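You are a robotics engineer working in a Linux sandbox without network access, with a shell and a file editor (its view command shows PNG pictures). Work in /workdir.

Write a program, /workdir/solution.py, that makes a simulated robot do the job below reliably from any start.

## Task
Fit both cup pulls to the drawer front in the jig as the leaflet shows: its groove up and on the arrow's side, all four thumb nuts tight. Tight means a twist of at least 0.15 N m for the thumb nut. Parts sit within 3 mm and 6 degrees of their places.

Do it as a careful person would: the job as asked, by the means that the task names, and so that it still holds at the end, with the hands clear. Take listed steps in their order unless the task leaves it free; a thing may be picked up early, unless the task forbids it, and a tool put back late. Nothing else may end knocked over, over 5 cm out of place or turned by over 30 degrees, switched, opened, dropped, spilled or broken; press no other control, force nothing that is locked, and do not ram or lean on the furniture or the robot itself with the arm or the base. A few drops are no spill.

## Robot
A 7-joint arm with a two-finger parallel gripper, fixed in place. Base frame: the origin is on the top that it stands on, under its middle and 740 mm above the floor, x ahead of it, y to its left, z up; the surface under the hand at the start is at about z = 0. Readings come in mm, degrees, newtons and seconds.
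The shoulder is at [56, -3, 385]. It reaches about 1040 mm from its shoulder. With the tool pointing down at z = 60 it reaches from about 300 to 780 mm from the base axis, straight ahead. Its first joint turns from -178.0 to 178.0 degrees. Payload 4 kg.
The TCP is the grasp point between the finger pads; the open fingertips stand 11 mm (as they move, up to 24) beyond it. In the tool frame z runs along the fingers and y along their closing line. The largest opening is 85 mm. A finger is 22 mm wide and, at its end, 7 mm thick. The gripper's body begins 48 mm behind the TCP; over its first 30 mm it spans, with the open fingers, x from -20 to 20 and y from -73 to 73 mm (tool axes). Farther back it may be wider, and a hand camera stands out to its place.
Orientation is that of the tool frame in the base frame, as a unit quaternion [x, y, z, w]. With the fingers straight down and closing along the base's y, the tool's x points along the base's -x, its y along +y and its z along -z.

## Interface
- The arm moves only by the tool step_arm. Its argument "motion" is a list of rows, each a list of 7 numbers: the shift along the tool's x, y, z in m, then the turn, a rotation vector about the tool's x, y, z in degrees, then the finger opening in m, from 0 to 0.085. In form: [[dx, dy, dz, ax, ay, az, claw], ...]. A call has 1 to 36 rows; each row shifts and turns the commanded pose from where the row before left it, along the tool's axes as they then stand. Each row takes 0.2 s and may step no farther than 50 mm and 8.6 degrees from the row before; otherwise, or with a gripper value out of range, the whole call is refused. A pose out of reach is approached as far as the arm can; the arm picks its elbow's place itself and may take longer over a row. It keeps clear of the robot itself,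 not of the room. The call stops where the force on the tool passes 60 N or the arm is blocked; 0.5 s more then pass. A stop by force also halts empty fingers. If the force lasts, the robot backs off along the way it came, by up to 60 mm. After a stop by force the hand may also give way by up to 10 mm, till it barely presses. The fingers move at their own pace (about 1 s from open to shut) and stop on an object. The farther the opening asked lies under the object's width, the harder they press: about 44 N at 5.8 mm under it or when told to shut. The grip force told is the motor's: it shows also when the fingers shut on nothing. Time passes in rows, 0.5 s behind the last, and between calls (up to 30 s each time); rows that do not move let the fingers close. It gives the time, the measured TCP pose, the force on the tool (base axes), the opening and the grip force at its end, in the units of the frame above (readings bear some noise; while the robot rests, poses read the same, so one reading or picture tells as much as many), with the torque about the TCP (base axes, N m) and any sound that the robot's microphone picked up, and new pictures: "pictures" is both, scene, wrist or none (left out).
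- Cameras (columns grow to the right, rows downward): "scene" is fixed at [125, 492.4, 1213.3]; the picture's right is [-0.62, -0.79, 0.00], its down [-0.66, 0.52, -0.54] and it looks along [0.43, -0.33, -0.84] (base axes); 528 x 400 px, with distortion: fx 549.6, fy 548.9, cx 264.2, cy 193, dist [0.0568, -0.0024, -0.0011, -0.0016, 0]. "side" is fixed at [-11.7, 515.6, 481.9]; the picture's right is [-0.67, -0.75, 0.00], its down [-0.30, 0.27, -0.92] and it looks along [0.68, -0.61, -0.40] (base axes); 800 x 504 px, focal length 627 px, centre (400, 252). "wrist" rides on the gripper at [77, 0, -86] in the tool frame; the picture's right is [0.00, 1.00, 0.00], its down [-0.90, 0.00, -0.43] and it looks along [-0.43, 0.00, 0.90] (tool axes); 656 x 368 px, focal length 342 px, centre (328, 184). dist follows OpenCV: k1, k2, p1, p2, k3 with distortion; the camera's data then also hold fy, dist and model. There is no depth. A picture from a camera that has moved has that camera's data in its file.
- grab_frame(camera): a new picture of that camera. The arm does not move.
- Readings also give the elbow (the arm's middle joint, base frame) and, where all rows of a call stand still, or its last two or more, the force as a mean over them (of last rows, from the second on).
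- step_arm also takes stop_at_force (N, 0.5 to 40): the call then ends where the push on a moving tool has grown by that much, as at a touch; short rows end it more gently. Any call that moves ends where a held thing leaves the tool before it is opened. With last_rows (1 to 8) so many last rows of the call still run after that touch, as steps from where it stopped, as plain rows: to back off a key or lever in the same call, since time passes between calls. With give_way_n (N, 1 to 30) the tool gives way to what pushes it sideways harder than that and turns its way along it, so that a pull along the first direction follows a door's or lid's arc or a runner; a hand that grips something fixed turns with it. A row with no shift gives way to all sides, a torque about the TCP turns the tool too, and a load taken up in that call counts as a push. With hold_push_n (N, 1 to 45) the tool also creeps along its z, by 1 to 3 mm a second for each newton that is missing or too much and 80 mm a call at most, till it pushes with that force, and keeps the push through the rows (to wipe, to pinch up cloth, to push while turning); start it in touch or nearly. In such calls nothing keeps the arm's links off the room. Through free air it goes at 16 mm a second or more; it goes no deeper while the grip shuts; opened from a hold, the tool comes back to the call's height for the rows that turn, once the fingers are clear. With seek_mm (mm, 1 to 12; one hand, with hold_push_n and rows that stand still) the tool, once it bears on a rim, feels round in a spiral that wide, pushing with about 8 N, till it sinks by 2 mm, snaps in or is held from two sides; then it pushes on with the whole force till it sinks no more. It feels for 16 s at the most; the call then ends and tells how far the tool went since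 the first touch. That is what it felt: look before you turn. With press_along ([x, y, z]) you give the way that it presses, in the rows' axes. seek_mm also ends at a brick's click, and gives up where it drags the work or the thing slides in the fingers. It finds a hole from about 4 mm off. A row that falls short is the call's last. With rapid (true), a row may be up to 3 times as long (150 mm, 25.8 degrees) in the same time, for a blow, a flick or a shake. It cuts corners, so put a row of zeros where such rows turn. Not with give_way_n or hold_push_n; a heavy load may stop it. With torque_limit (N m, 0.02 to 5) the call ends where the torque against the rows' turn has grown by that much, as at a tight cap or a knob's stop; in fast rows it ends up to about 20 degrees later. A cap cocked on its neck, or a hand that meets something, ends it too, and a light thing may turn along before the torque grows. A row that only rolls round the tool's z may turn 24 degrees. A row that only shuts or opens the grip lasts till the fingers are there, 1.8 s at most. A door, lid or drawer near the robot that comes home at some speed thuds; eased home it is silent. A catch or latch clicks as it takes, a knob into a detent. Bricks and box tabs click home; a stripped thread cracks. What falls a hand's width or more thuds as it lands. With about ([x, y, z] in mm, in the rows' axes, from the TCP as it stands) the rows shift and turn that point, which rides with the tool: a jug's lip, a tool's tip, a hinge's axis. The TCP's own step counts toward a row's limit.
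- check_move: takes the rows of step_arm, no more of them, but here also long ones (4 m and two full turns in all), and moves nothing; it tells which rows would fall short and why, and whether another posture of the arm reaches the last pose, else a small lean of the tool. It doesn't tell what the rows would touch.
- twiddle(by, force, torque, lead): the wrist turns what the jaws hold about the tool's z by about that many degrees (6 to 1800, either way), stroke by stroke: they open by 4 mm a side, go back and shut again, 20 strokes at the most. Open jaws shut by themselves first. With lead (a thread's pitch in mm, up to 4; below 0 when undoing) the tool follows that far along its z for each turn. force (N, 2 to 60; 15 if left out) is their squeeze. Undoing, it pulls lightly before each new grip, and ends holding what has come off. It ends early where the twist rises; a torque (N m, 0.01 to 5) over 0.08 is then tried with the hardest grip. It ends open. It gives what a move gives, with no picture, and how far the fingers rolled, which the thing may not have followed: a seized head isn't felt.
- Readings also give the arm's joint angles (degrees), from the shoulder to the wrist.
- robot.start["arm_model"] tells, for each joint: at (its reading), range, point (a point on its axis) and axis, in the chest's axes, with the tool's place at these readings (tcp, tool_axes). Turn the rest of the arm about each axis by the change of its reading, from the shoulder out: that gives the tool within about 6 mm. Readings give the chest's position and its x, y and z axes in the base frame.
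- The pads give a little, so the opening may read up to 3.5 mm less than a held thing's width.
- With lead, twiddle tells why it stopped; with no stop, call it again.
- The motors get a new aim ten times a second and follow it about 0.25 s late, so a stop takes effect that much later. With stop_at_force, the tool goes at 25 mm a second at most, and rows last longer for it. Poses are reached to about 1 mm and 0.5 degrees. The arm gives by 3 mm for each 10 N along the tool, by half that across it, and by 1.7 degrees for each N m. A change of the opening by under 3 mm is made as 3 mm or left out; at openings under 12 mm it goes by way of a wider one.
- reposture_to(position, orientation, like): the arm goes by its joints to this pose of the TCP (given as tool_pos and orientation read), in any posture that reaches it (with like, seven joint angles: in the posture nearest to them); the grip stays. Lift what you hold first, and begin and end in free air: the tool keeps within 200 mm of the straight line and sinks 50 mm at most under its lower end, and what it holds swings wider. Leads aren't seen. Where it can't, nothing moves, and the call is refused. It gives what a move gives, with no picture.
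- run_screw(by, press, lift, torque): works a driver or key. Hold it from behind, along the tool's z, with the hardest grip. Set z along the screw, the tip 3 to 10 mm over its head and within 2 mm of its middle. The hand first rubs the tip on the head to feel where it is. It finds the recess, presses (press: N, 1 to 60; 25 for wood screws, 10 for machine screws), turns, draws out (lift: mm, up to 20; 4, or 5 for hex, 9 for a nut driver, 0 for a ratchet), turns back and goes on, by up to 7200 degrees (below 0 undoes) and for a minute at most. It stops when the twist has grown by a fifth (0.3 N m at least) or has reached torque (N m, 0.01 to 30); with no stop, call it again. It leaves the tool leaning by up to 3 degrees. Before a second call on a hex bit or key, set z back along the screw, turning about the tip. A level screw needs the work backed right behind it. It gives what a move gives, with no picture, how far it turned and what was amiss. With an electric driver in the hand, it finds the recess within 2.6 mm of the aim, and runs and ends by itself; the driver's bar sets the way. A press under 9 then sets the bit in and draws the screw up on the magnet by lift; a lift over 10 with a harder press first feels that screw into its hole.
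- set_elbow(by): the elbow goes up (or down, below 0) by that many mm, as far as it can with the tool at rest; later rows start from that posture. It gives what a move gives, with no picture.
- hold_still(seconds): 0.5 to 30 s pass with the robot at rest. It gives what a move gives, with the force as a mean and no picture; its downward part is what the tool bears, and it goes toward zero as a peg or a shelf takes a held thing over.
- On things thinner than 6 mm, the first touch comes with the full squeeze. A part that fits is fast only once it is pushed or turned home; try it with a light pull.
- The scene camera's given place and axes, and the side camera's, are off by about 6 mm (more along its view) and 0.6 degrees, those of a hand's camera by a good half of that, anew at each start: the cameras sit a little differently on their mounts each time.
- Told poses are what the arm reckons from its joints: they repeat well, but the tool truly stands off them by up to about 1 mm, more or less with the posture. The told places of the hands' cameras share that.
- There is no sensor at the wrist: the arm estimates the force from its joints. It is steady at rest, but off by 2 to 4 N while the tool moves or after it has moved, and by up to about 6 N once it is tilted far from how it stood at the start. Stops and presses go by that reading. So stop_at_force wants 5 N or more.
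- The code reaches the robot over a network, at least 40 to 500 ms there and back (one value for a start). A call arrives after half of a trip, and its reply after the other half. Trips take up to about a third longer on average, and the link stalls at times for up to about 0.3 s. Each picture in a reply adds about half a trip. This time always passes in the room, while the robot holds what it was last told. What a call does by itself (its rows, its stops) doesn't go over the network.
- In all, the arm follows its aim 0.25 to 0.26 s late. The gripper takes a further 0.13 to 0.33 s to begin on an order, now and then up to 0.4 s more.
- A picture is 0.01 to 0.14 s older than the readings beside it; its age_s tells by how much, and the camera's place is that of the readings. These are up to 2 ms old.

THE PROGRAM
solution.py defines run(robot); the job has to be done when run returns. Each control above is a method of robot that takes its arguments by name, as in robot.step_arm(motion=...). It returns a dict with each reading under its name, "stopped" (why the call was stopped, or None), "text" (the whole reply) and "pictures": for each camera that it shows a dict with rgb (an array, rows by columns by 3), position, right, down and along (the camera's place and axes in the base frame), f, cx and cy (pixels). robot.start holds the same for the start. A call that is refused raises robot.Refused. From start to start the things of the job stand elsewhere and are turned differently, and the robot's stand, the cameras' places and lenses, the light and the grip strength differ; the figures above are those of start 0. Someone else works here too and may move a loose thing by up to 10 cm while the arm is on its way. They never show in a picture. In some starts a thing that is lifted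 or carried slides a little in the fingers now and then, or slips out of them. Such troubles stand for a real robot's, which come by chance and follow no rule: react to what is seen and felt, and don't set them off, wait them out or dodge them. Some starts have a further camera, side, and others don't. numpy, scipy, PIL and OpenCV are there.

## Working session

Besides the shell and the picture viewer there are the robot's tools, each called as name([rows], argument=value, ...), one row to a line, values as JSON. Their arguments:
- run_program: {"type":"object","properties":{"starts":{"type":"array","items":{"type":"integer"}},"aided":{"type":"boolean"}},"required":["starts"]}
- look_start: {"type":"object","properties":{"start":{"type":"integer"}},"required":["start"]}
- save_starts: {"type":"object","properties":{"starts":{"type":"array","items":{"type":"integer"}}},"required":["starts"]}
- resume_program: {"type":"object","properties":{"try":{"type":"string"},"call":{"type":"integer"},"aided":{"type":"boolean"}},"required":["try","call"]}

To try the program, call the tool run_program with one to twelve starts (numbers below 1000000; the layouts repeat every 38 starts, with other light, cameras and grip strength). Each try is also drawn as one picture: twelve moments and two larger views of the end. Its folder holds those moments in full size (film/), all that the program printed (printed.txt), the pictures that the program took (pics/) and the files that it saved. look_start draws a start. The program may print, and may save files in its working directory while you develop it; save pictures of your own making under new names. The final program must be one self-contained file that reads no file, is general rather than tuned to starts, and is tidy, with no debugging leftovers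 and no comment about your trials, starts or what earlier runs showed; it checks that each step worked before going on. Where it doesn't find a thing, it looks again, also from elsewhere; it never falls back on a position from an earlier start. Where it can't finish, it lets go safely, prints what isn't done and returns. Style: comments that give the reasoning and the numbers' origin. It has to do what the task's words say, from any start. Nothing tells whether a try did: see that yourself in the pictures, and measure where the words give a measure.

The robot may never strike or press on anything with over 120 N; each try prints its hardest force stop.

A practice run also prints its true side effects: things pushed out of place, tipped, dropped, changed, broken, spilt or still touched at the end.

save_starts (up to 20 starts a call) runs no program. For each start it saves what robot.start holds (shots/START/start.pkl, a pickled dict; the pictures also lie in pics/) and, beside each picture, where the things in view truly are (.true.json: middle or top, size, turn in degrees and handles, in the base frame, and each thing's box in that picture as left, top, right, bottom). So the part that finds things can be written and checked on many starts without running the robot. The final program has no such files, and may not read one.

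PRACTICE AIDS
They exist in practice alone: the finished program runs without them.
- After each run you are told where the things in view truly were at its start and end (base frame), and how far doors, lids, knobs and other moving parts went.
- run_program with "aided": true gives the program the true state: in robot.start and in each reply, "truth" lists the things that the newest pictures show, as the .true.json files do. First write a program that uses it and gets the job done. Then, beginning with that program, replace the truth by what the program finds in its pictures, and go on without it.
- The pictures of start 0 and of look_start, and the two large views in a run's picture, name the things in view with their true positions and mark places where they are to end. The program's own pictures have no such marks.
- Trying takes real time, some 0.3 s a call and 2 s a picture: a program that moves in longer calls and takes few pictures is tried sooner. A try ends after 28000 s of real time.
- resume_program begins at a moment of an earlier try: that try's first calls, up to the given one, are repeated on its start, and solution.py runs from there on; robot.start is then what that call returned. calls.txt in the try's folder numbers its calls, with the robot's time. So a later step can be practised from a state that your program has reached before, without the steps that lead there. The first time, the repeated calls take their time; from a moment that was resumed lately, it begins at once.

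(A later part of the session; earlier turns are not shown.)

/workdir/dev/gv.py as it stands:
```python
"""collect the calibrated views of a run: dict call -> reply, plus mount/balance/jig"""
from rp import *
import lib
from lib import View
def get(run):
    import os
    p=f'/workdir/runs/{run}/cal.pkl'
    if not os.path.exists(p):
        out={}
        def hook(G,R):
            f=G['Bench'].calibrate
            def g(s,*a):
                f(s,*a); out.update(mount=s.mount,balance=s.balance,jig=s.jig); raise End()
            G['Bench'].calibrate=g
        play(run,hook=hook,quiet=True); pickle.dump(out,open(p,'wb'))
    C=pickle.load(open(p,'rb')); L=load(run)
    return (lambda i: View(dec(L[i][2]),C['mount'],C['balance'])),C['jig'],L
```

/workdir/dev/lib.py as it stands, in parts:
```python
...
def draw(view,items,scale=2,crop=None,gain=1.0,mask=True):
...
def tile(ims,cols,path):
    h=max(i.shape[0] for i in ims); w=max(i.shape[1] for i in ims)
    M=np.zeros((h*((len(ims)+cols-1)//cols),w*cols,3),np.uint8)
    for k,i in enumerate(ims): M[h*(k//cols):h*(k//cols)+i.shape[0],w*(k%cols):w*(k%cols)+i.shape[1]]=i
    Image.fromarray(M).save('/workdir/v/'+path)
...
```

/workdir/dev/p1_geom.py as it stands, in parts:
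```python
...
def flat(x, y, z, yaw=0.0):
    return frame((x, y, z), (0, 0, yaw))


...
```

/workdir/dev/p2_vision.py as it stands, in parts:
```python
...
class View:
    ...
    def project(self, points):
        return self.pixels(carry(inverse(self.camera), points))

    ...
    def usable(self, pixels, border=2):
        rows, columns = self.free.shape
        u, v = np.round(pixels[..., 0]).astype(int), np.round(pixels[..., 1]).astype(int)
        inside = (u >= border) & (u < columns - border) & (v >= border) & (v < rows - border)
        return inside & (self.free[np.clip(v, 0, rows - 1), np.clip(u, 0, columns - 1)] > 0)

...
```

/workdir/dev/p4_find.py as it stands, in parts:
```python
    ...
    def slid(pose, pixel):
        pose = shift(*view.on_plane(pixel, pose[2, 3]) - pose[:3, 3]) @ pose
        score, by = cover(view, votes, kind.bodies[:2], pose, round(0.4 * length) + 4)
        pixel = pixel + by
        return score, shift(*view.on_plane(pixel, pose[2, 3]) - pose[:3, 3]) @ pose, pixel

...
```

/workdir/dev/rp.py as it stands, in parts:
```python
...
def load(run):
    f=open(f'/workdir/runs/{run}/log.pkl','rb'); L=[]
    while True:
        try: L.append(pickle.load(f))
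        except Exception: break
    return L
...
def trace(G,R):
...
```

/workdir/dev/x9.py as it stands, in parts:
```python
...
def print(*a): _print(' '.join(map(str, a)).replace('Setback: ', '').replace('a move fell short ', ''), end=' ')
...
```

```bash
cd /workdir; echo ---5; sed -n '/front.*true.* 63 /,$p' runs/043_start5/trace.txt; echo ---3;  sed -n '/front.*true.* 63 /,$p' runs/043_start3/trace.txt | tail -42; echo ---4; grep -B8 -A8 barred runs/043_start4/trace.txt
```

```text
---5
#71 measure front (651.3 -39.6 70.8|0.1 0.0 -0.4) true 651 -39 63 y-180 t0
#71  sits True (1.0 0.6 0.3|0.1 0.0 -0.4)
#73 measure washer (415.0 -55.1 19.9|-0.0 -0.9 0.2) true 415 -55 19 y-180 t0
#77  took lean 0 roll -9 w 18.0 cost 0
#79 SETBACK a move fell short (DROP sher)
#82 jig (650.2 -40.1 0.0|-0.0 0.0 -0.0)
#84 measure washer (636.2 -126.0 12.2|-0.0 -1.2 0.9) true 636 -126 11 y-130 t0
#88  took lean 0 roll 35 w 17.7 cost 15
#91  seat (1.1 0.1 0.0|0.0 -0.0 0.0)
#96  in (1.3 -0.1 4.5|89.8 -0.0 -0.1)
#101 measure washer (757.4 -46.5 74.1|89.8 0.1 0.1) true 757 -46 72 y-75 t0
#101  sits True (0.2 -0.4 0.6|89.8 0.1 0.1)
#103 measure washer (414.9 -110.3 19.7|-0.0 -0.4 0.3) true 415 -110 19 y-180 t0
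#107  took lean 0 roll -17 w 18.0 cost 0
#110 SETBACK a move fell short (DROP sher)
#114 jig (650.2 -40.1 0.0|-0.0 0.0 -0.0)
#118 measure washer None hint (693.6 -45.9 38.0|0.0 0.0 0.0)
#120 measure washer (355.1 -55.5 19.8|-0.0 -1.0 0.5) true 355 -55 19 y-180 t0
#124  took lean 0 roll -8 w 18.0 cost 0
#126  seat (1.0 0.6 0.0|0.0 -0.0 0.0)
#142  rub False
#146  seat (1.0 0.6 0.0|0.0 -0.0 0.0)
#152  rub True
#153  in (0.3 -0.3 6.1|90.0 -0.0 -0.1)
#158 measure washer (693.5 -46.3 75.2|-0.1 1.8 -4.2) true 694 -46 74 y-177 t14
#158  sits True (0.2 -0.1 1.7|-0.0 1.7 -4.2)
#160 measure washer (693.5 -59.1 73.9|-0.0 -0.4 0.4) true 693 -59 72 y-175 t0
#164  took lean 0 roll 89 w 17.7 cost 35
#167  seat (0.2 -0.3 0.0|0.0 -0.0 0.0)
#172  in (-0.0 -0.2 4.6|89.9 0.1 0.1)
#177 measure washer (606.9 -46.2 74.1|89.9 -0.2 -0.4) true 607 -46 72 y-72 t0
#177  sits True (-0.4 -0.1 0.5|89.9 -0.2 -0.4)
#181 measure washer None hint (417.2 12.7 42.7|0.0 0.0 0.0)
#183 measure washer (355.2 -110.3 20.1|-0.0 -0.9 0.7) true 355 -110 19 y-180 t0
#187  took lean 0 roll -21 w 18.0 cost 0
#189 SETBACK a move fell short (DROP sher)
#193 jig (650.2 -40.1 0.0|-0.0 0.0 -0.0)
#195 measure washer (370.8 -107.4 20.1|0.0 -1.6 -0.1) true 371 -107 19 y170 t0
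#199  took lean 10 roll -4 w 18.0 cost 25
#201  seat (0.5 -0.1 0.0|0.0 -0.0 0.0)
#206  in (0.6 -0.5 4.7|-90.0 -0.1 -0.1)
#211 measure washer (543.9 -46.4 73.9|-90.0 -0.0 0.5) true 544 -46 72 y-171 t0
#211  sits True (0.7 -0.3 0.4|-90.0 -0.0 0.5)
---3
#105 measure washer (708.5 54.7 74.1|90.0 -0.7 0.6) true 708 54 72 y-174 t0
#105  sits True (1.4 0.1 0.5|89.9 -0.7 0.6)
#109 measure washer None hint (429.4 46.8 18.8|-0.0 0.0 -0.0)
#111 measure washer (304.8 45.5 19.9|-0.0 -0.4 0.6) true 305 45 19 y-180 t0
#115  took lean 10 roll 10 w 18.0 cost 10
#117 SETBACK a move fell short (DROP sher)
#121 jig (600.1 60.5 0.1|0.1 -0.0 0.0)
#123 measure washer (354.9 45.4 19.9|0.0 -0.2 -0.4) true 355 45 19 y-178 t0
#127  took lean 0 roll 4 w 18.0 cost 0
#129  seat (0.2 -0.1 -0.0|-0.1 0.0 -0.0)
#134  in (0.4 0.1 5.0|-89.7 0.0 -0.1)
#139 measure washer (643.9 54.6 74.5|-89.7 -0.6 -0.5) true 644 54 72 y177 t0
#139  sits True (0.9 0.1 0.9|-89.7 -0.6 -0.5)
#141 measure washer (304.9 -9.6 20.1|-0.0 -0.5 0.3) true 305 -10 19 y-180 t0
#145  took lean 10 roll -1 w 18.0 cost 10
#148 SETBACK a move fell short (DROP sher)
#152 jig (600.1 60.5 0.1|0.1 -0.0 0.0)
#154 measure washer (560.2 40.4 74.3|-0.0 -0.6 0.5) true 560 40 72 y-171 t0
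#154  sits False (3.1 -14.0 0.7|-0.1 -0.6 0.5)
#158  took lean 0 roll 65 w 16.8 cost 15
#161  seat (0.4 -0.2 -0.0|-0.1 0.0 -0.0)
#166  in (0.7 0.4 5.0|89.6 -0.2 -0.1)
#171 measure washer (557.6 54.8 74.0|89.7 -0.1 -0.6) true 558 54 72 y-113 t0
#171  sits True (0.5 0.3 0.4|89.6 -0.1 -0.6)
#174 measure washer None hint (588.5 -289.6 8.3|-0.0 -0.0 0.0)
#179 measure washer None hint (706.4 -160.7 19.3|0.0 -0.0 -0.0)
#183 measure washer None hint (786.2 -189.4 20.4|-0.0 0.0 -0.0)
#188 measure washer None hint (691.6 -188.0 73.9|0.0 -0.0 -0.0)
#188 measure washer None hint (439.5 -409.4 8.3|0.0 -0.0 -0.0)
#198 measure washer None hint (430.7 44.6 19.3|-0.0 -0.0 -0.0)
#206 SETBACK no loose washer can be found and taken
#208 jig (600.1 60.5 0.1|0.1 -0.0 0.0)
#212 measure washer None hint (433.9 40.8 8.7|0.0 -0.0 0.0)
#223 measure washer None hint (670.1 -150.7 8.0|-0.0 0.0 0.0)
#228 measure washer None hint (571.2 -245.2 19.7|-0.0 0.0 -0.0)
#232 measure washer None hint (427.2 54.1 20.4|-0.0 -0.0 -0.0)
#235 SETBACK a move fell short (stopped in row 10: the arm was blocked (forearm on something outside)
#236 SETBACK a move fell short (out of reach)
#237 SETBACK a move fell short (stopped in row 1: the arm was blocked
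#238 SETBACK a move fell short (out of reach)
#239 SETBACK a move fell short (stopped in row 1: the arm was blocked (forearm on something outside)
#239 SETBACK 6 tries have failed
---4
#122  seat (0.9 -0.2 0.0|0.0 -0.0 0.0)
#130  rub True
#131  in (0.4 0.0 4.9|75.3 -0.1 -0.1)
#136 measure washer (644.0 -95.9 73.8|75.3 0.7 1.2) true 644 -96 72 y-127 t0
#136  sits True (0.9 0.0 0.6|75.3 0.7 1.2)
#138 measure washer (305.0 -105.3 19.6|-0.0 -0.5 0.2) true 305 -105 19 y180 t0
#142  took lean 0 roll -23 w 18.0 cost 0
#144  seat (0.9 0.0 0.0|0.0 -0.0 0.0)
#146 SETBACK the way to the washer at -43 mm along the jig is barred
#150 jig (600.1 -89.9 -0.2|-0.0 0.0 -0.0)
#152 measure washer (547.2 -82.8 73.7|0.0 0.1 -0.7) true 547 -83 72 y-68 t180
#152  sits False (-10.0 13.0 0.4|0.0 0.1 -0.7)
#156  took lean 0 roll 20 w 17.5 cost 15
#159  seat (0.8 0.1 0.0|0.0 -0.0 0.0)
#164  in (0.6 0.1 4.2|75.1 -0.0 -0.0)
#169 measure washer (557.6 -95.9 73.7|0.0 -0.5 -1.1) true 557 -96 72 y-48 t180
#169  sits True (0.5 -0.1 0.3|0.0 -0.5 -1.1)
```

View /workdir/runs/043_start3/film.png

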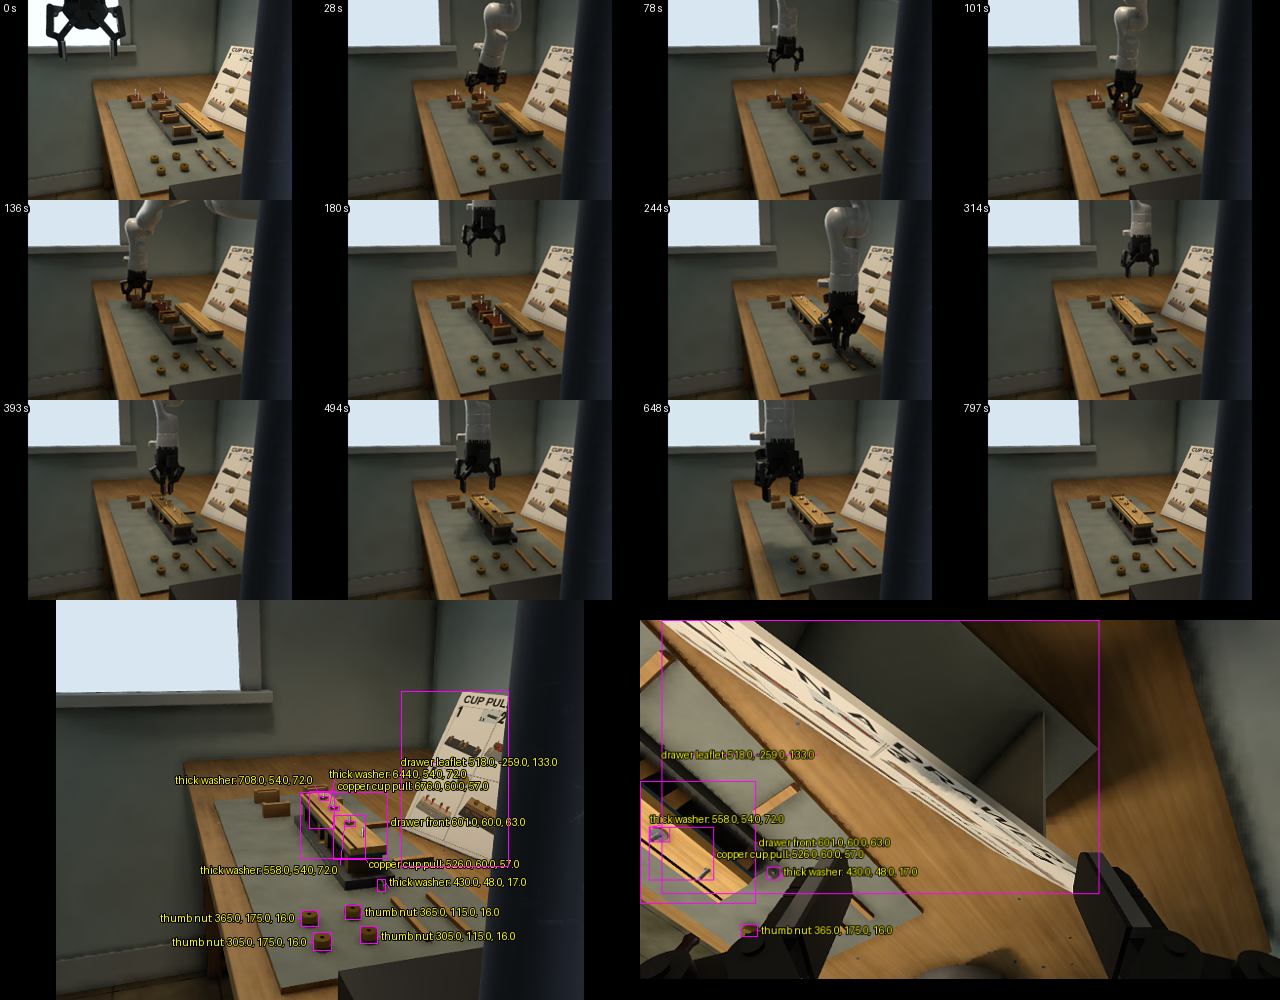

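```bash
cd /workdir/dev; cat show.py; cat mv.py; python show.py ../runs/043_start3 225 242 2>&1 | cut -c1-260; ls ../runs/043_start3/film ../runs/043_start3/pics | head -30
```

```text
import sys
from rp import load
from lib import *
L=load(sys.argv[1])
for i in range(int(sys.argv[2]),int(sys.argv[3])+1):
    n,kw,r=L[i]
    if 'refused' in r: print(i,n,r); continue
    T=tool_pose({**r,'pictures':None})
    print(i,n[:5],len(kw.get('motion',[])) or kw.get('by'),r['tool_pos'],'roll %.0f lean %.1f'%(roll_of(T),lean_of(T)),'F',r['contact_force'],'w',r['grip_width'],'q',[round(a) for a in r['joint angles']],(r['stopped'] or '')[:40])
"""python mv.py RUN kind x,y,z,yaw,pitch,roll i j k ... : overlay & fit shares"""
import gv
from lib import *
run,kn,p=sys.argv[1:4]; idx=list(map(int,sys.argv[4:])); kind=[k for k in KINDS if kn in k.name][0]
x,y,z,a,b,c=map(float,p.split(',')); P=flat(x,y,z,a)@turn(y=b)@turn(x=c)
V,jig,L=gv.get(run); ims=[]; vs=[]
half={'pull':95,'front':300}.get(kn,45)
def F(q): return '(%.1f %.1f %.1f|%.1f %.1f %.1f)' % (*q[:3, 3], *Rotation.from_matrix(q[:3, :3]).as_euler('ZYX', degrees=True))
for i in idx:
    if not L[i][2].get('pictures'): continue
    v=V(i); vs.append(v); q,share,count=fit_pose([v],kind.edges,P,(3,3,4,5,5,3),FAR[1:])
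    print(i,F(q),'%.2f'%share,count,'colour',kind.has_colour(v,P),'found',[F(f) for f in kind.find(v,jig)])
    u,w=v.project(P[:3,3]).astype(int); ims.append(draw(v,[(P,kind.edges)],240/half,(max(u-half,0),max(w-half,0),u+half,w+half),1.2,mask=False))
for a,b in zip(vs,vs[1:]):
    q,share,count=fit_pose([a,b],kind.edges,P,(3,3,4,5,5,3),FAR[1:]); print('pair',F(q),'%.2f'%share,count)
tile(ims,min(len(ims),4),'a.png')
225 step_ 12 [629.7, -150.8, 233.8] roll 11 lean 4.9 F [-0.5, -0.9, -1.2] w 85.2 q [-9, 43, 10, 76, -7, 57, -6] 
226 step_ 8 [562.9, -118.6, 224.6] roll 12 lean 25.0 F [0.4, 0.6, 0.4] w 85.2 q [2, 29, 16, 115, -7, 13, -9] 
227 step_ 8 [519.9, -106.7, 180.8] roll 13 lean 40.0 F [0.0, 2.0, 1.1] w 85.2 q [10, 36, 19, 138, -8, -30, -15] 
228 step_ 8 [591.3, -139.9, 213.7] roll 11 lean 15.1 F [-0.6, -0.5, 0.4] w 85.2 q [-8, 35, 8, 98, -3, 32, -10] 
229 step_ 16 [415.1, -16.8, 107.8] roll -11 lean 4.9 F [0.8, -0.7, -0.6] w 85.2 q [-6, 37, -3, 129, 6, 9, 6] 
230 step_ 12 [403.2, 116.6, 109.2] roll 10 lean 0.4 F [-0.5, -0.5, -0.6] w 85.2 q [19, 38, 1, 123, 0, 19, -10] 
231 step_ 12 [427.1, -28.3, 144.7] roll -13 lean 4.8 F [-0.7, 0.5, -0.6] w 85.2 q [-10, 32, -5, 125, 5, 18, 9] 
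232 step_ 12 [386.4, 106.9, 86.5] roll 10 lean 9.5 F [0.3, -0.6, -0.1] w 85.2 q [21, 40, 2, 136, -5, -6, -6] 
233 step_ 22 [504.2, -185.6, 282.9] roll 13 lean 19.9 F [-0.2, 1.0, 0.3] w 85.2 q [-4, 20, 20, 112, -4, 30, -11] 
234 step_ 6 [543.9, -184.3, 288.7] roll 12 lean 10.2 F [-1.9, -0.2, -0.6] w 85.2 q [-8, 28, 17, 94, -8, 49, -6] 
235 step_ 16 [501.2, -324.0, 299.6] roll -4 lean 2.2 F [-1.4, -1.0, -0.3] w 85.2 q [-27, 36, 16, 77, -10, 66, 12] stopped in row 10: the arm was blocked (
236 step_ 1 [498.1, -321.4, 299.3] roll -4 lean 1.4 F [-1.4, -2.1, 0.1] w 85.2 q [-27, 36, 16, 77, -10, 67, 12] 
237 step_ 1 [495.7, -318.8, 299.5] roll -4 lean 0.8 F [-1.1, -0.6, -0.7] w 85.2 q [-27, 36, 16, 77, -10, 68, 12] stopped in row 1: the arm was blocked; t
238 step_ 1 [492.6, -315.1, 299.4] roll -4 lean 0.3 F [-2.2, 1.8, -7.5] w 85.2 q [-27, 36, 16, 77, -10, 69, 11] 
239 step_ 1 [490.4, -312.2, 299.5] roll -4 lean 1.3 F [-0.7, -1.9, 0.1] w 85.2 q [-27, 36, 16, 76, -10, 70, 12] stopped in row 1: the arm was blocked (f
240 step_ 2 [490.4, -312.1, 299.4] roll -4 lean 1.3 F [-0.3, -1.2, -0.3] w 85.2 q [-27, 36, 16, 76, -10, 70, 12] 
241 step_ 3 [484.4, -307.0, 300.0] roll -4 lean 3.0 F [-0.3, -1.3, -0.1] w 85.2 q [-27, 36, 16, 76, -10, 72, 11] stopped in row 2: the arm was blocked (f
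Traceback (most recent call last):
  File "/workdir/dev/show.py", line 6, in <module>
    n,kw,r=L[i]
           ~^^^
IndexError: list index out of range
../runs/043_start3/film:
00_0s.png
01_28s.png
02_78s.png
03_101s.png
04_136s.png
05_180s.png
06_244s.png
07_314s.png
08_393s.png
09_494s.png
10_648s.png
11_797s.png

../runs/043_start3/pics:
000_scene.json
000_scene.png
000_side.json
000_side.png
000_wrist.json
000_wrist.png
004_wrist.json
004_wrist.png
005_wrist.json
005_wrist.png
006_wrist.json
006_wrist.png
008_wrist.json
008_wrist.png
009_wrist.json
```

```bash
cd /workdir; cat runs/043_start3/pics/000_scene.json; echo; cat runs/043_start3/pics/000_side.json; echo; python - <<'EOF'
import glob,json,re
seen={}
for f in sorted(glob.glob('runs/0*_start*/pics/000_scene.json')):
    s=int(re.search(r'start(\d+)',f).group(1)); d=json.load(open(f))
    try: sd=json.load(open(f.replace('scene','side')))['position']
    except Exception: sd=None
    seen[s]=([round(v) for v in d['position']], sd and [round(v) for v in sd])
for s in sorted(seen): print(s,s%38,*seen[s], end=' | ')
EOF
```

```text
{"position": [-259.2, 343.1, 369.0], "right": [-0.2786, -0.9604, 0.0], "down": [-0.2581, 0.0749, -0.9632], "along": [0.9251, -0.2683, -0.2687], "f": 549.6, "cx": 264.2, "cy": 193.0, "fy": 548.9, "dist": [0.0568, -0.0024, -0.0011, -0.0016, 0], "model": "radial", "age_s": 0.066}
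{"position": [921.4, 689.5, 735.8], "right": [-0.8149, 0.5795, 0.0], "down": [0.3789, 0.5328, -0.7567], "along": [-0.4385, -0.6167, -0.6538], "f": 692.4, "cx": 400.0, "cy": 252.0, "age_s": 0.097}
0 0 [125, 492, 1213] [-12, 516, 482] | 1 1 [-68, 408, 542] [1284, 549, 543] | 2 2 [-32, 401, 528] [643, 186, 1046] | 3 3 [-259, 343, 369] [921, 690, 736] | 4 4 [193, 700, 342] [144, 351, 823] | 5 5 [-29, 496, 393] [1273, 299, 713] | 6 6 [4, 500, 654] [1091, 465, 792] | 7 7 [-70, 468, 468] [-53, 514, 1080] | 8 8 [31, 318, 691] [569, 144, 1040] | 9 9 [2, 483, 434] [1340, 249, 643] | 10 10 [119, 653, 455] [130, 602, 1138] | 11 11 [-145, -430, 471] [101, 97, 894] | 12 12 [-208, -346, 322] [1006, 501, 767] | 13 13 [101, 478, 666] [1227, 302, 666] | 14 14 [-180, -420, 494] [66, 64, 927] | 15 15 [168, 594, 529] [1205, 306, 762] | 16 16 [-67, 424, 472] [1258, 254, 667] | 17 17 [-16, 205, 674] [1288, 247, 681] | 18 18 [-123, 386, 340] [1253, 270, 669] | 19 19 [43, 454, 714] [1190, 520, 714] | 20 20 [-187, -362, 481] [1057, 543, 681] | 21 21 [-96, 401, 421] [1092, 493, 645] | 22 22 [-95, 365, 413] [1287, 404, 609] | 23 23 [-104, 318, 470] [1118, 503, 659] | 24 24 [-3, 251, 648] [1330, 229, 605] | 25 25 [-69, 472, 421] [1215, 460, 702] | 26 26 [142, 386, 854] [-324, 779, 399] | 27 27 [-60, 396, 500] [1111, 301, 788] | 28 28 [47, 463, 628] [1318, 90, 628] | 29 29 [-147, 345, 342] [1134, 308, 770] | 30 30 [128, 507, 638] [1270, 298, 703] | 31 31 [104, 390, 712] [1230, 388, 681] | 32 32 [43, 598, 413] [1105, 302, 810] | 33 33 [-184, -403, 426] [1066, 576, 629] | 34 34 [-47, 318, 672] [1278, 229, 674] | 35 35 [133, 588, 662] [1284, 280, 662] | 36 36 [20, 414, 648] [1200, 400, 648] | 37 37 [100, 529, 717] [1196, 402, 717] | 38 0 [210, 435, 753] [1233, 270, 753] | 39 1 [89, 459, 659] [1248, 424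, 661] | 40 2 [60, 468, 607] [1339, 355, 607] | 41 3 [-137, 405, 621] [900, 785, 621] | 42 4 [-7, 534, 328] [76, 703, 984] | 43 5 [60, 556, 493] [1272, 337, 697] | 44 6 [563, 443, 974] [-91, 586, 1049] | 45 7 [-125, 403, 416] [1166, 390, 710] | 46 8 [608, 162, 1016] [64, 294, 725] | 47 9 [143, 458, 644] [1322, 228, 644] | 48 10 [-13, 508, 392] [121, 507, 1153] | 49 11 [-149, 355, 420] [-92, 206, 1195] | 50 12 [-98, 422, 516] [910, 478, 842] | 51 13 [88, 532, 589] [1282, 293, 589] | 52 14 [-203, -318, 515] [1038, 517, 726] | 53 15 [7, 481, 455] [1319, -30, 758] | 54 16 [-33, 388, 615] [1254, 372, 615] | 55 17 [102, 266, 776] [1142, 342, 776] | 56 18 [60, 334, 744] [1271, 56, 744] | 57 19 [668, -7, 1051] [-14, 495, 604] | 58 20 [-197, 354, 400] [993, 581, 694] | 59 21 [-158, -355, 433] [1043, 505, 681] | 60 22 [-1, 498, 464] [88, 390, 1215] | 61 23 [60, 298, 752] [999, 508, 752] | 62 24 [-99, 279, 431] [1236, 257, 718] | 63 25 [89, 552, 611] [1314, 396, 611] | 64 26 [-15, 398, 535] [1127, 512, 688] | 65 27 [-115, 311, 486] [1058, 379, 781] | 66 28 [157, 350, 817] [1201, 366, 666] | 67 29 [29, 423, 638] [1303, 131, 638] | 68 30 [40, 376, 650] [1223, 448, 650] | 69 31 [-93, 294, 472] [1116, 345, 816] | 70 32 [28, 306, 735] [1061, 388, 796] | 71 33 [921, 383, 900] [-70, -312, 1183] | 72 34 [-28, 559, 407] [1092, 363, 799] | 73 35 [116, 678, 506] [1272, 296, 671] | 74 36 [33, 416, 663] [1197, 387, 663] | 75 37 [83, 356, 807] [-322, 827, 390] | 76 0 [182, 452, 714] [1259, 290, 714] | 77 1 [-118, 311, 399] [1211, 538, 599] | 78 2 [52, 585, 386] [1368, 350, 536] | 79 3 [-218, 394, 444] [946, 592, 814] | 80 4 [114, 606, 446] [130, -454, 823] | 81 5 [48, 332, 720] [1314, 176, 720] | 82 6 [-37, 578, 503] [1278, 319, 663] | 83 7 [-164, -353, 379] [54, 369, 747] | 84 8 [-95, 266, 546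] [42, 315, 1202] | 85 9 [108, 353, 844] [1337, 302, 648] | 86 10 [-14, 347, 631] [1211, 369, 631] | 87 11 [-168, -376, 462] [1172, 481, 621] | 88 12 [-479, -465, 582] [1095, 488, 702] | 89 13 [-63, 436, 452] [-68, 414, 1079] | 90 14 [503, 191, 1054] [1057, 448, 772] | 91 15 [162, 503, 662] [1354, 165, 662] | 92 16 [1049, 455, 753] [154, 447, 752] | 93 17 [46, 196, 753] [1100, 419, 754] | 94 18 [92, 231, 836] [149, 652, 391] | 95 19 [-144, 128, 615] [1240, 568, 615] | 96 20 [-158, -358, 552] [1005, 411, 839] | 97 21 [-7, 288, 699] [1134, 396, 699] | 98 22 [16, 510, 467] [1240, 441, 638] | 99 23 [-70, 413, 410] [1138, 497, 645] | 100 24 [-32, 456, 431] [42, 345, 1192] | 101 25 [82, 535, 622] [1120, 631, 622] | 102 26 [-32, 440, 435] [1225, 442, 648] | 103 27 [-8, 526, 367] [1061, 405, 758] | 104 28 [101, 440, 710] [1256, 348, 603] | 105 29 [41, 330, 722] [1114, 413, 723] | 106 30 [71, 390, 679] [1191, 391, 732] | 107 31 [47, 193, 753] [1208, 312, 753] | 108 32 [90, 491, 657] [-200, -212, 336] | 109 33 [-203, 354, 371] [945, 470, 833] | 110 34 [-44, 551, 380] [1180, 419, 672] | 111 35 [-122, 449, 404] [1251, 404, 630] | 
```

View /workdir/runs/043_start3/pics/000_side.png

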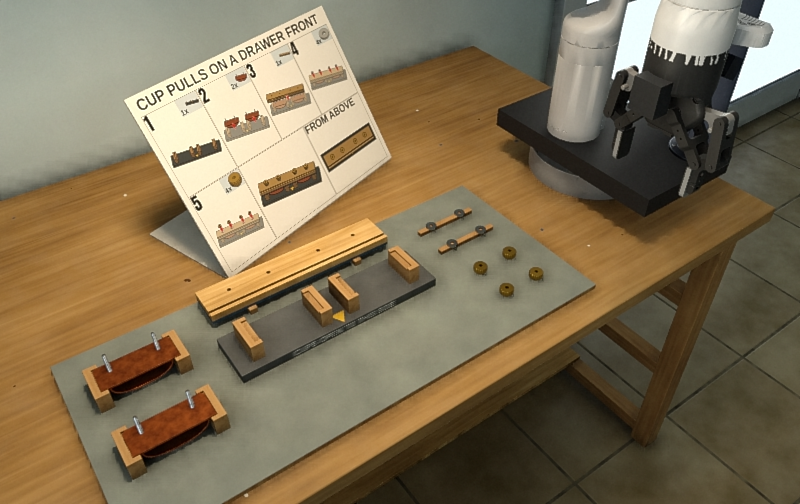

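```bash
cd /workdir/dev; python mv.py ../runs/043_start5 washer 693.5,-59.1,73.9,0,0,0 115 116 117 118 2>&1 | cut -c1-300; cp ../v/a.png ../v/b.png; python - <<'EOF'
from rp import load
L=load('../runs/043_start3')
for i in (106,109,198):
    print([t for t in L[i][2].get('truth',[]) if 'washer' in t['name'] and abs(t['centre'][0]-430)<5])
EOF
```

```text
115 (691.8 -60.7 74.8|0.0 0.3 0.9) 0.32 16 colour False found ['(757.3 -46.5 74.3|0.0 0.0 0.0)']
116 (692.3 -59.1 73.5|-0.1 -2.2 3.5) 0.28 14 colour False found ['(757.4 -46.8 73.2|-0.0 -0.0 -0.0)']
117 (697.8 -61.4 75.7|-0.0 -0.1 -0.4) 0.32 16 colour False found ['(756.5 -46.8 75.6|-0.0 -0.0 0.0)']
118 (695.1 -60.5 75.1|0.0 0.3 1.8) 0.14 7 colour False found []
pair (692.6 -59.1 74.0|-0.1 -2.9 2.4) 0.23 23
pair (693.0 -58.4 74.8|-0.1 -2.6 3.8) 0.24 24
pair (695.4 -61.2 77.2|0.0 0.1 2.5) 0.25 25
[{'name': 'thick washer', 'centre': [430.0, 48.0, 17.0], 'size': [18.0, 18.0, 3.0], 'yaw': 7.0, 'tilt': 90, 'foot_top_z': [6.0, 29.0]}]
[{'name': 'thick washer', 'centre': [430.0, 48.0, 17.0], 'size': [18.0, 18.0, 3.0], 'yaw': 7.0, 'tilt': 90, 'foot_top_z': [6.0, 29.0]}]
[{'name': 'thick washer', 'centre': [430.0, 48.0, 17.0], 'size': [18.0, 18.0, 3.0], 'yaw': 7.0, 'tilt': 90, 'foot_top_z': [6.0, 29.0]}]
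```

View /workdir/v/b.png

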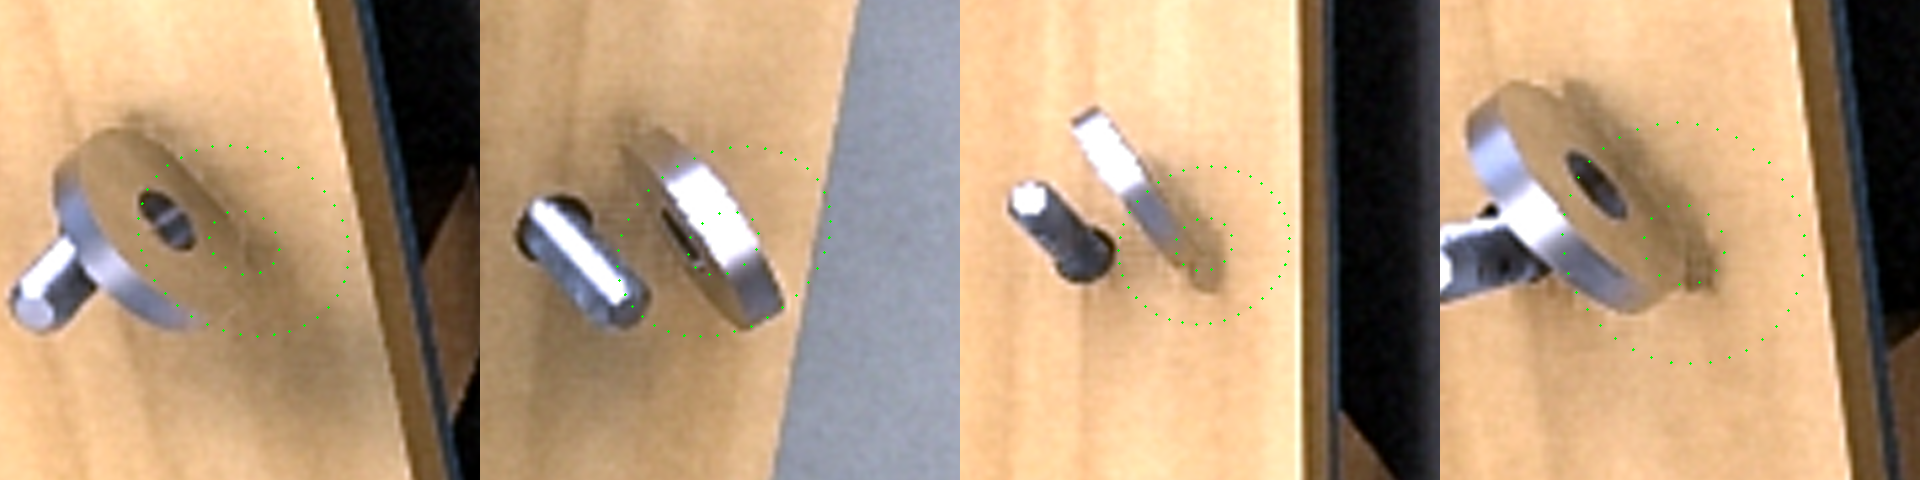

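```bash
cd /workdir/dev; cat gv.py; grep -n "def draw" -A22 lib.py; grep -n "def tile" -A10 lib.py; cat > u1.py <<'EOF'
import gv
from lib import *
V,jig,L=gv.get('../runs/043_start3')
P=flat(430,48,17.5); ims=[]; idx=[]
for i in range(90,235):
    if not L[i][2].get('pictures'): continue
    v=V(i); u,w=v.project(P[:3,3]).astype(int)
    d=np.linalg.norm(v.camera[:3,3]-P[:3,3])
    if v.usable(np.array([u,w]),30) and d<330:
        idx.append((i,round(d))); ims.append(draw(v,[],4,(u-30,w-30,u+30,w+30),1.2,mask=False))
print(idx); tile(ims[:32],8,'a.png')
EOF
python u1.py
```

```text
"""collect the calibrated views of a run: dict call -> reply, plus mount/balance/jig"""
from rp import *
import lib
from lib import View
def get(run):
    import os
    p=f'/workdir/runs/{run}/cal.pkl'
    if not os.path.exists(p):
        out={}
        def hook(G,R):
            f=G['Bench'].calibrate
            def g(s,*a):
                f(s,*a); out.update(mount=s.mount,balance=s.balance,jig=s.jig); raise End()
            G['Bench'].calibrate=g
        play(run,hook=hook,quiet=True); pickle.dump(out,open(p,'wb'))
    C=pickle.load(open(p,'rb')); L=load(run)
    return (lambda i: View(dec(L[i][2]),C['mount'],C['balance'])),C['jig'],L
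5:def draw(view,items,scale=2,crop=None,gain=1.0,mask=True):
6-    im=np.clip(view.rgb*gain,0,255).astype(np.uint8)
7-    if mask: im=np.where(view.free[...,None]>0,im,im//2+np.uint8([0,0,50]))
8-    im=cv2.resize(np.ascontiguousarray(im),None,fx=scale,fy=scale,interpolation=cv2.INTER_CUBIC)
9-    for pose,model,*c in items:
10-        e=model((inverse(pose)@view.camera)[:3,3]) if callable(model) else model
11-        for u,v in (view.project(carry(pose,e[:,:3]))+.5)*scale-.5:
12-            if abs(u)<9999 and abs(v)<9999: cv2.circle(im,(int(round(u*8)),int(round(v*8))),8,c[0] if c else (0,255,0),-1,shift=3)
13-    if crop: im=im[int(crop[1]*scale):int(crop[3]*scale),int(crop[0]*scale):int(crop[2]*scale)]
14-    return im
15-def tile(ims,cols,path):
16-    h=max(i.shape[0] for i in ims); w=max(i.shape[1] for i in ims)
17-    M=np.zeros((h*((len(ims)+cols-1)//cols),w*cols,3),np.uint8)
18-    for k,i in enumerate(ims): M[h*(k//cols):h*(k//cols)+i.shape[0],w*(k%cols):w*(k%cols)+i.shape[1]]=i
19-    Image.fromarray(M).save('/workdir/v/'+path)
20-np.set_printoptions(precision=2,suppress=True,linewidth=160)
15:def tile(ims,cols,path):
16-    h=max(i.shape[0] for i in ims); w=max(i.shape[1] for i in ims)
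17-    M=np.zeros((h*((len(ims)+cols-1)//cols),w*cols,3),np.uint8)
18-    for k,i in enumerate(ims): M[h*(k//cols):h*(k//cols)+i.shape[0],w*(k%cols):w*(k%cols)+i.shape[1]]=i
19-    Image.fromarray(M).save('/workdir/v/'+path)
20-np.set_printoptions(precision=2,suppress=True,linewidth=160)
[(90, 142), (106, 204), (107, 203), (108, 245), (109, 183), (120, 309), (122, 211), (124, 130), (151, 310), (153, 290), (154, 309), (155, 262), (161, 293), (170, 317), (171, 310), (191, 304), (192, 254), (194, 283), (195, 219), (196, 217), (197, 260), (198, 196), (205, 317), (207, 309), (209, 212), (210, 206), (211, 252), (212, 185), (215, 304), (216, 254), (218, 282), (229, 203), (230, 206), (231, 243), (232, 186)]
```

View /workdir/v/a.png

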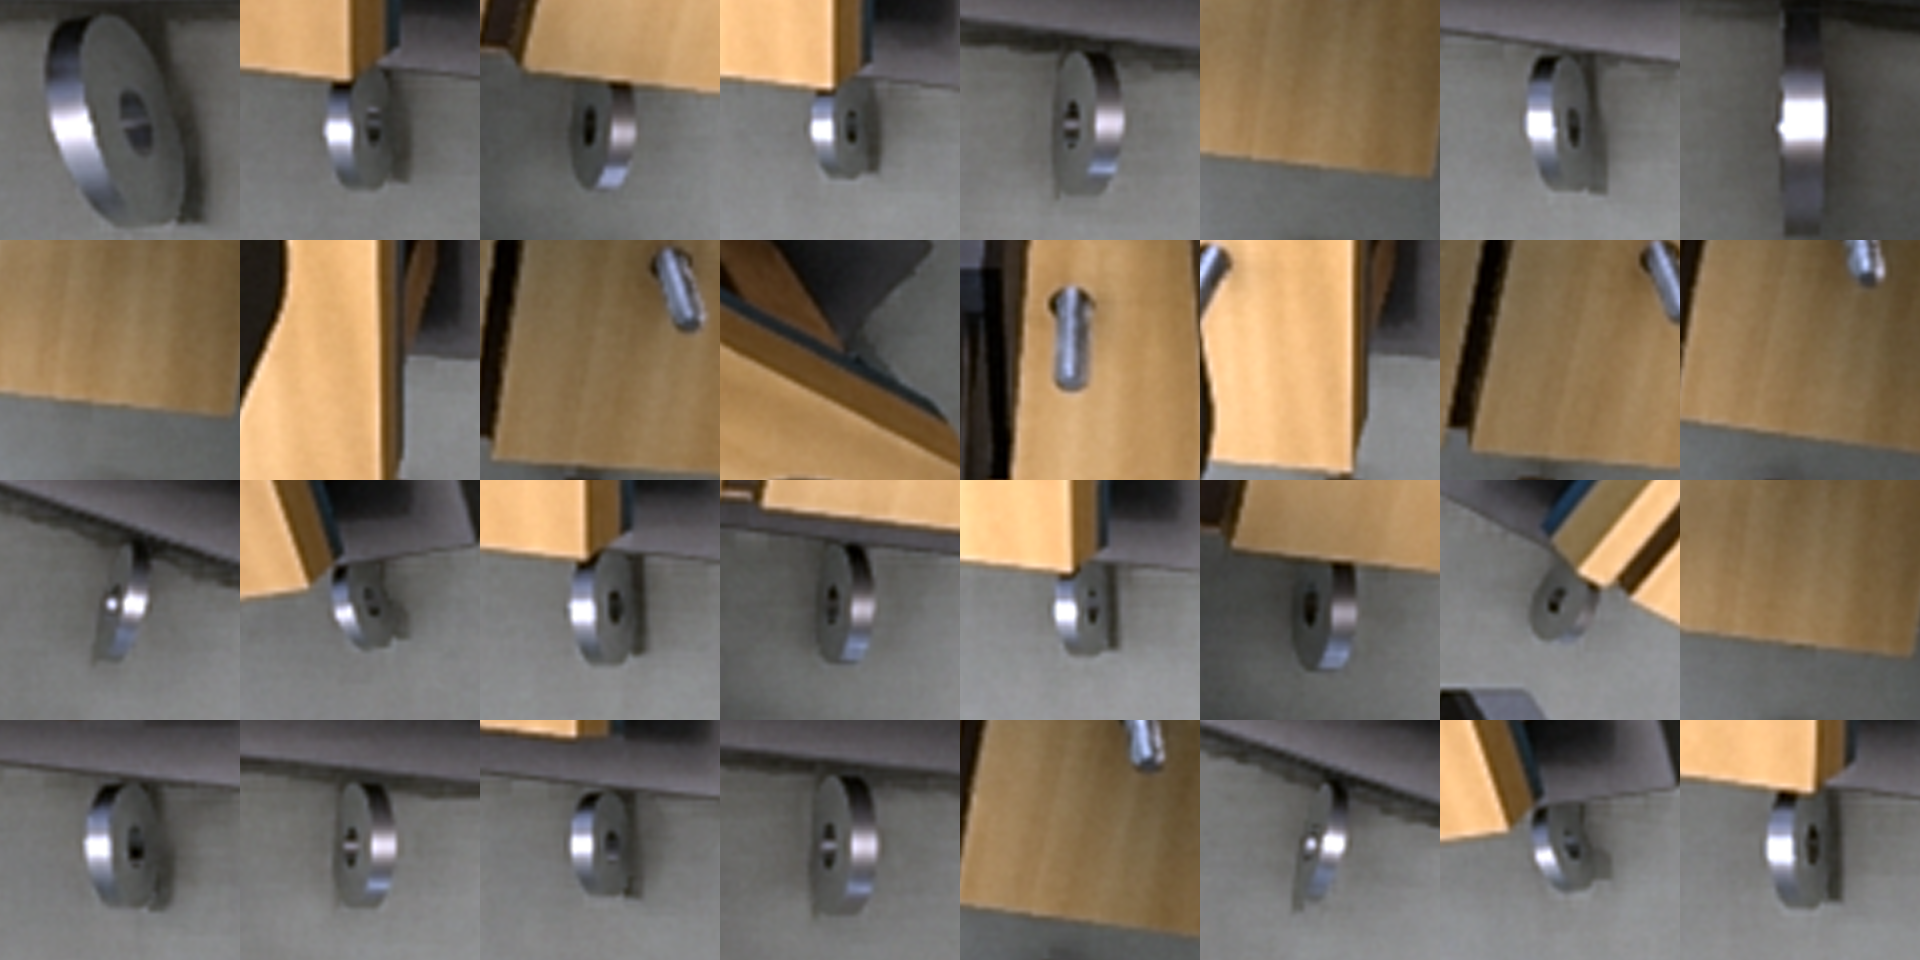

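```bash
cd /workdir; python - <<'EOF'
import glob,re,collections
c=collections.Counter(); n=0; slid=collections.Counter(); runs=collections.Counter()
for f in sorted(glob.glob('runs/0*_start*/trace.txt')):
    r=int(f[5:8])
    if r not in (25,35,36,37,38,41,42): continue
    n+=1; kind=None; got=[]
    for l in open(f):
        m=re.search(r'measure (\w+) \(',l)
        if m: kind=m.group(1)
        if 'SETBACK' in l and ('left the tool' in l or 'slipped' in l): c[kind]+=1; got.append(kind)
        if 'SLID' in l: slid[kind]+=1
    if got: print(f[5:-10],got,end='; ')
print(); print(n,c,slid)
EOF
```

```text
025_start36 ['nut']; 025_start41 ['pull']; 025_start42 ['front']; 035_start31 ['front']; 035_start43 ['pull', 'pull']; 035_start47 ['nut']; 035_start56 ['nut']; 036_start57 ['nut']; 036_start58 ['pull', 'front']; 036_start62 ['front']; 036_start64 ['pull']; 037_start71 ['pull', 'nut']; 037_start75 ['front']; 037_start78 ['front', 'nut']; 037_start79 ['nut', 'nut']; 037_start81 ['nut']; 038_start82 ['nut', 'nut']; 038_start84 ['pull']; 041_start91 ['pull']; 041_start92 ['nut']; 041_start94 ['nut']; 041_start97 ['front', 'front', 'nut']; 041_start98 ['nut']; 042_start107 ['nut']; 042_start109 ['pull']; 042_start110 ['washer']; 
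84 Counter({'nut': 16, 'pull': 9, 'front': 8, 'washer': 1}) Counter({'pull': 57, 'washer': 9, 'nut': 8})
```

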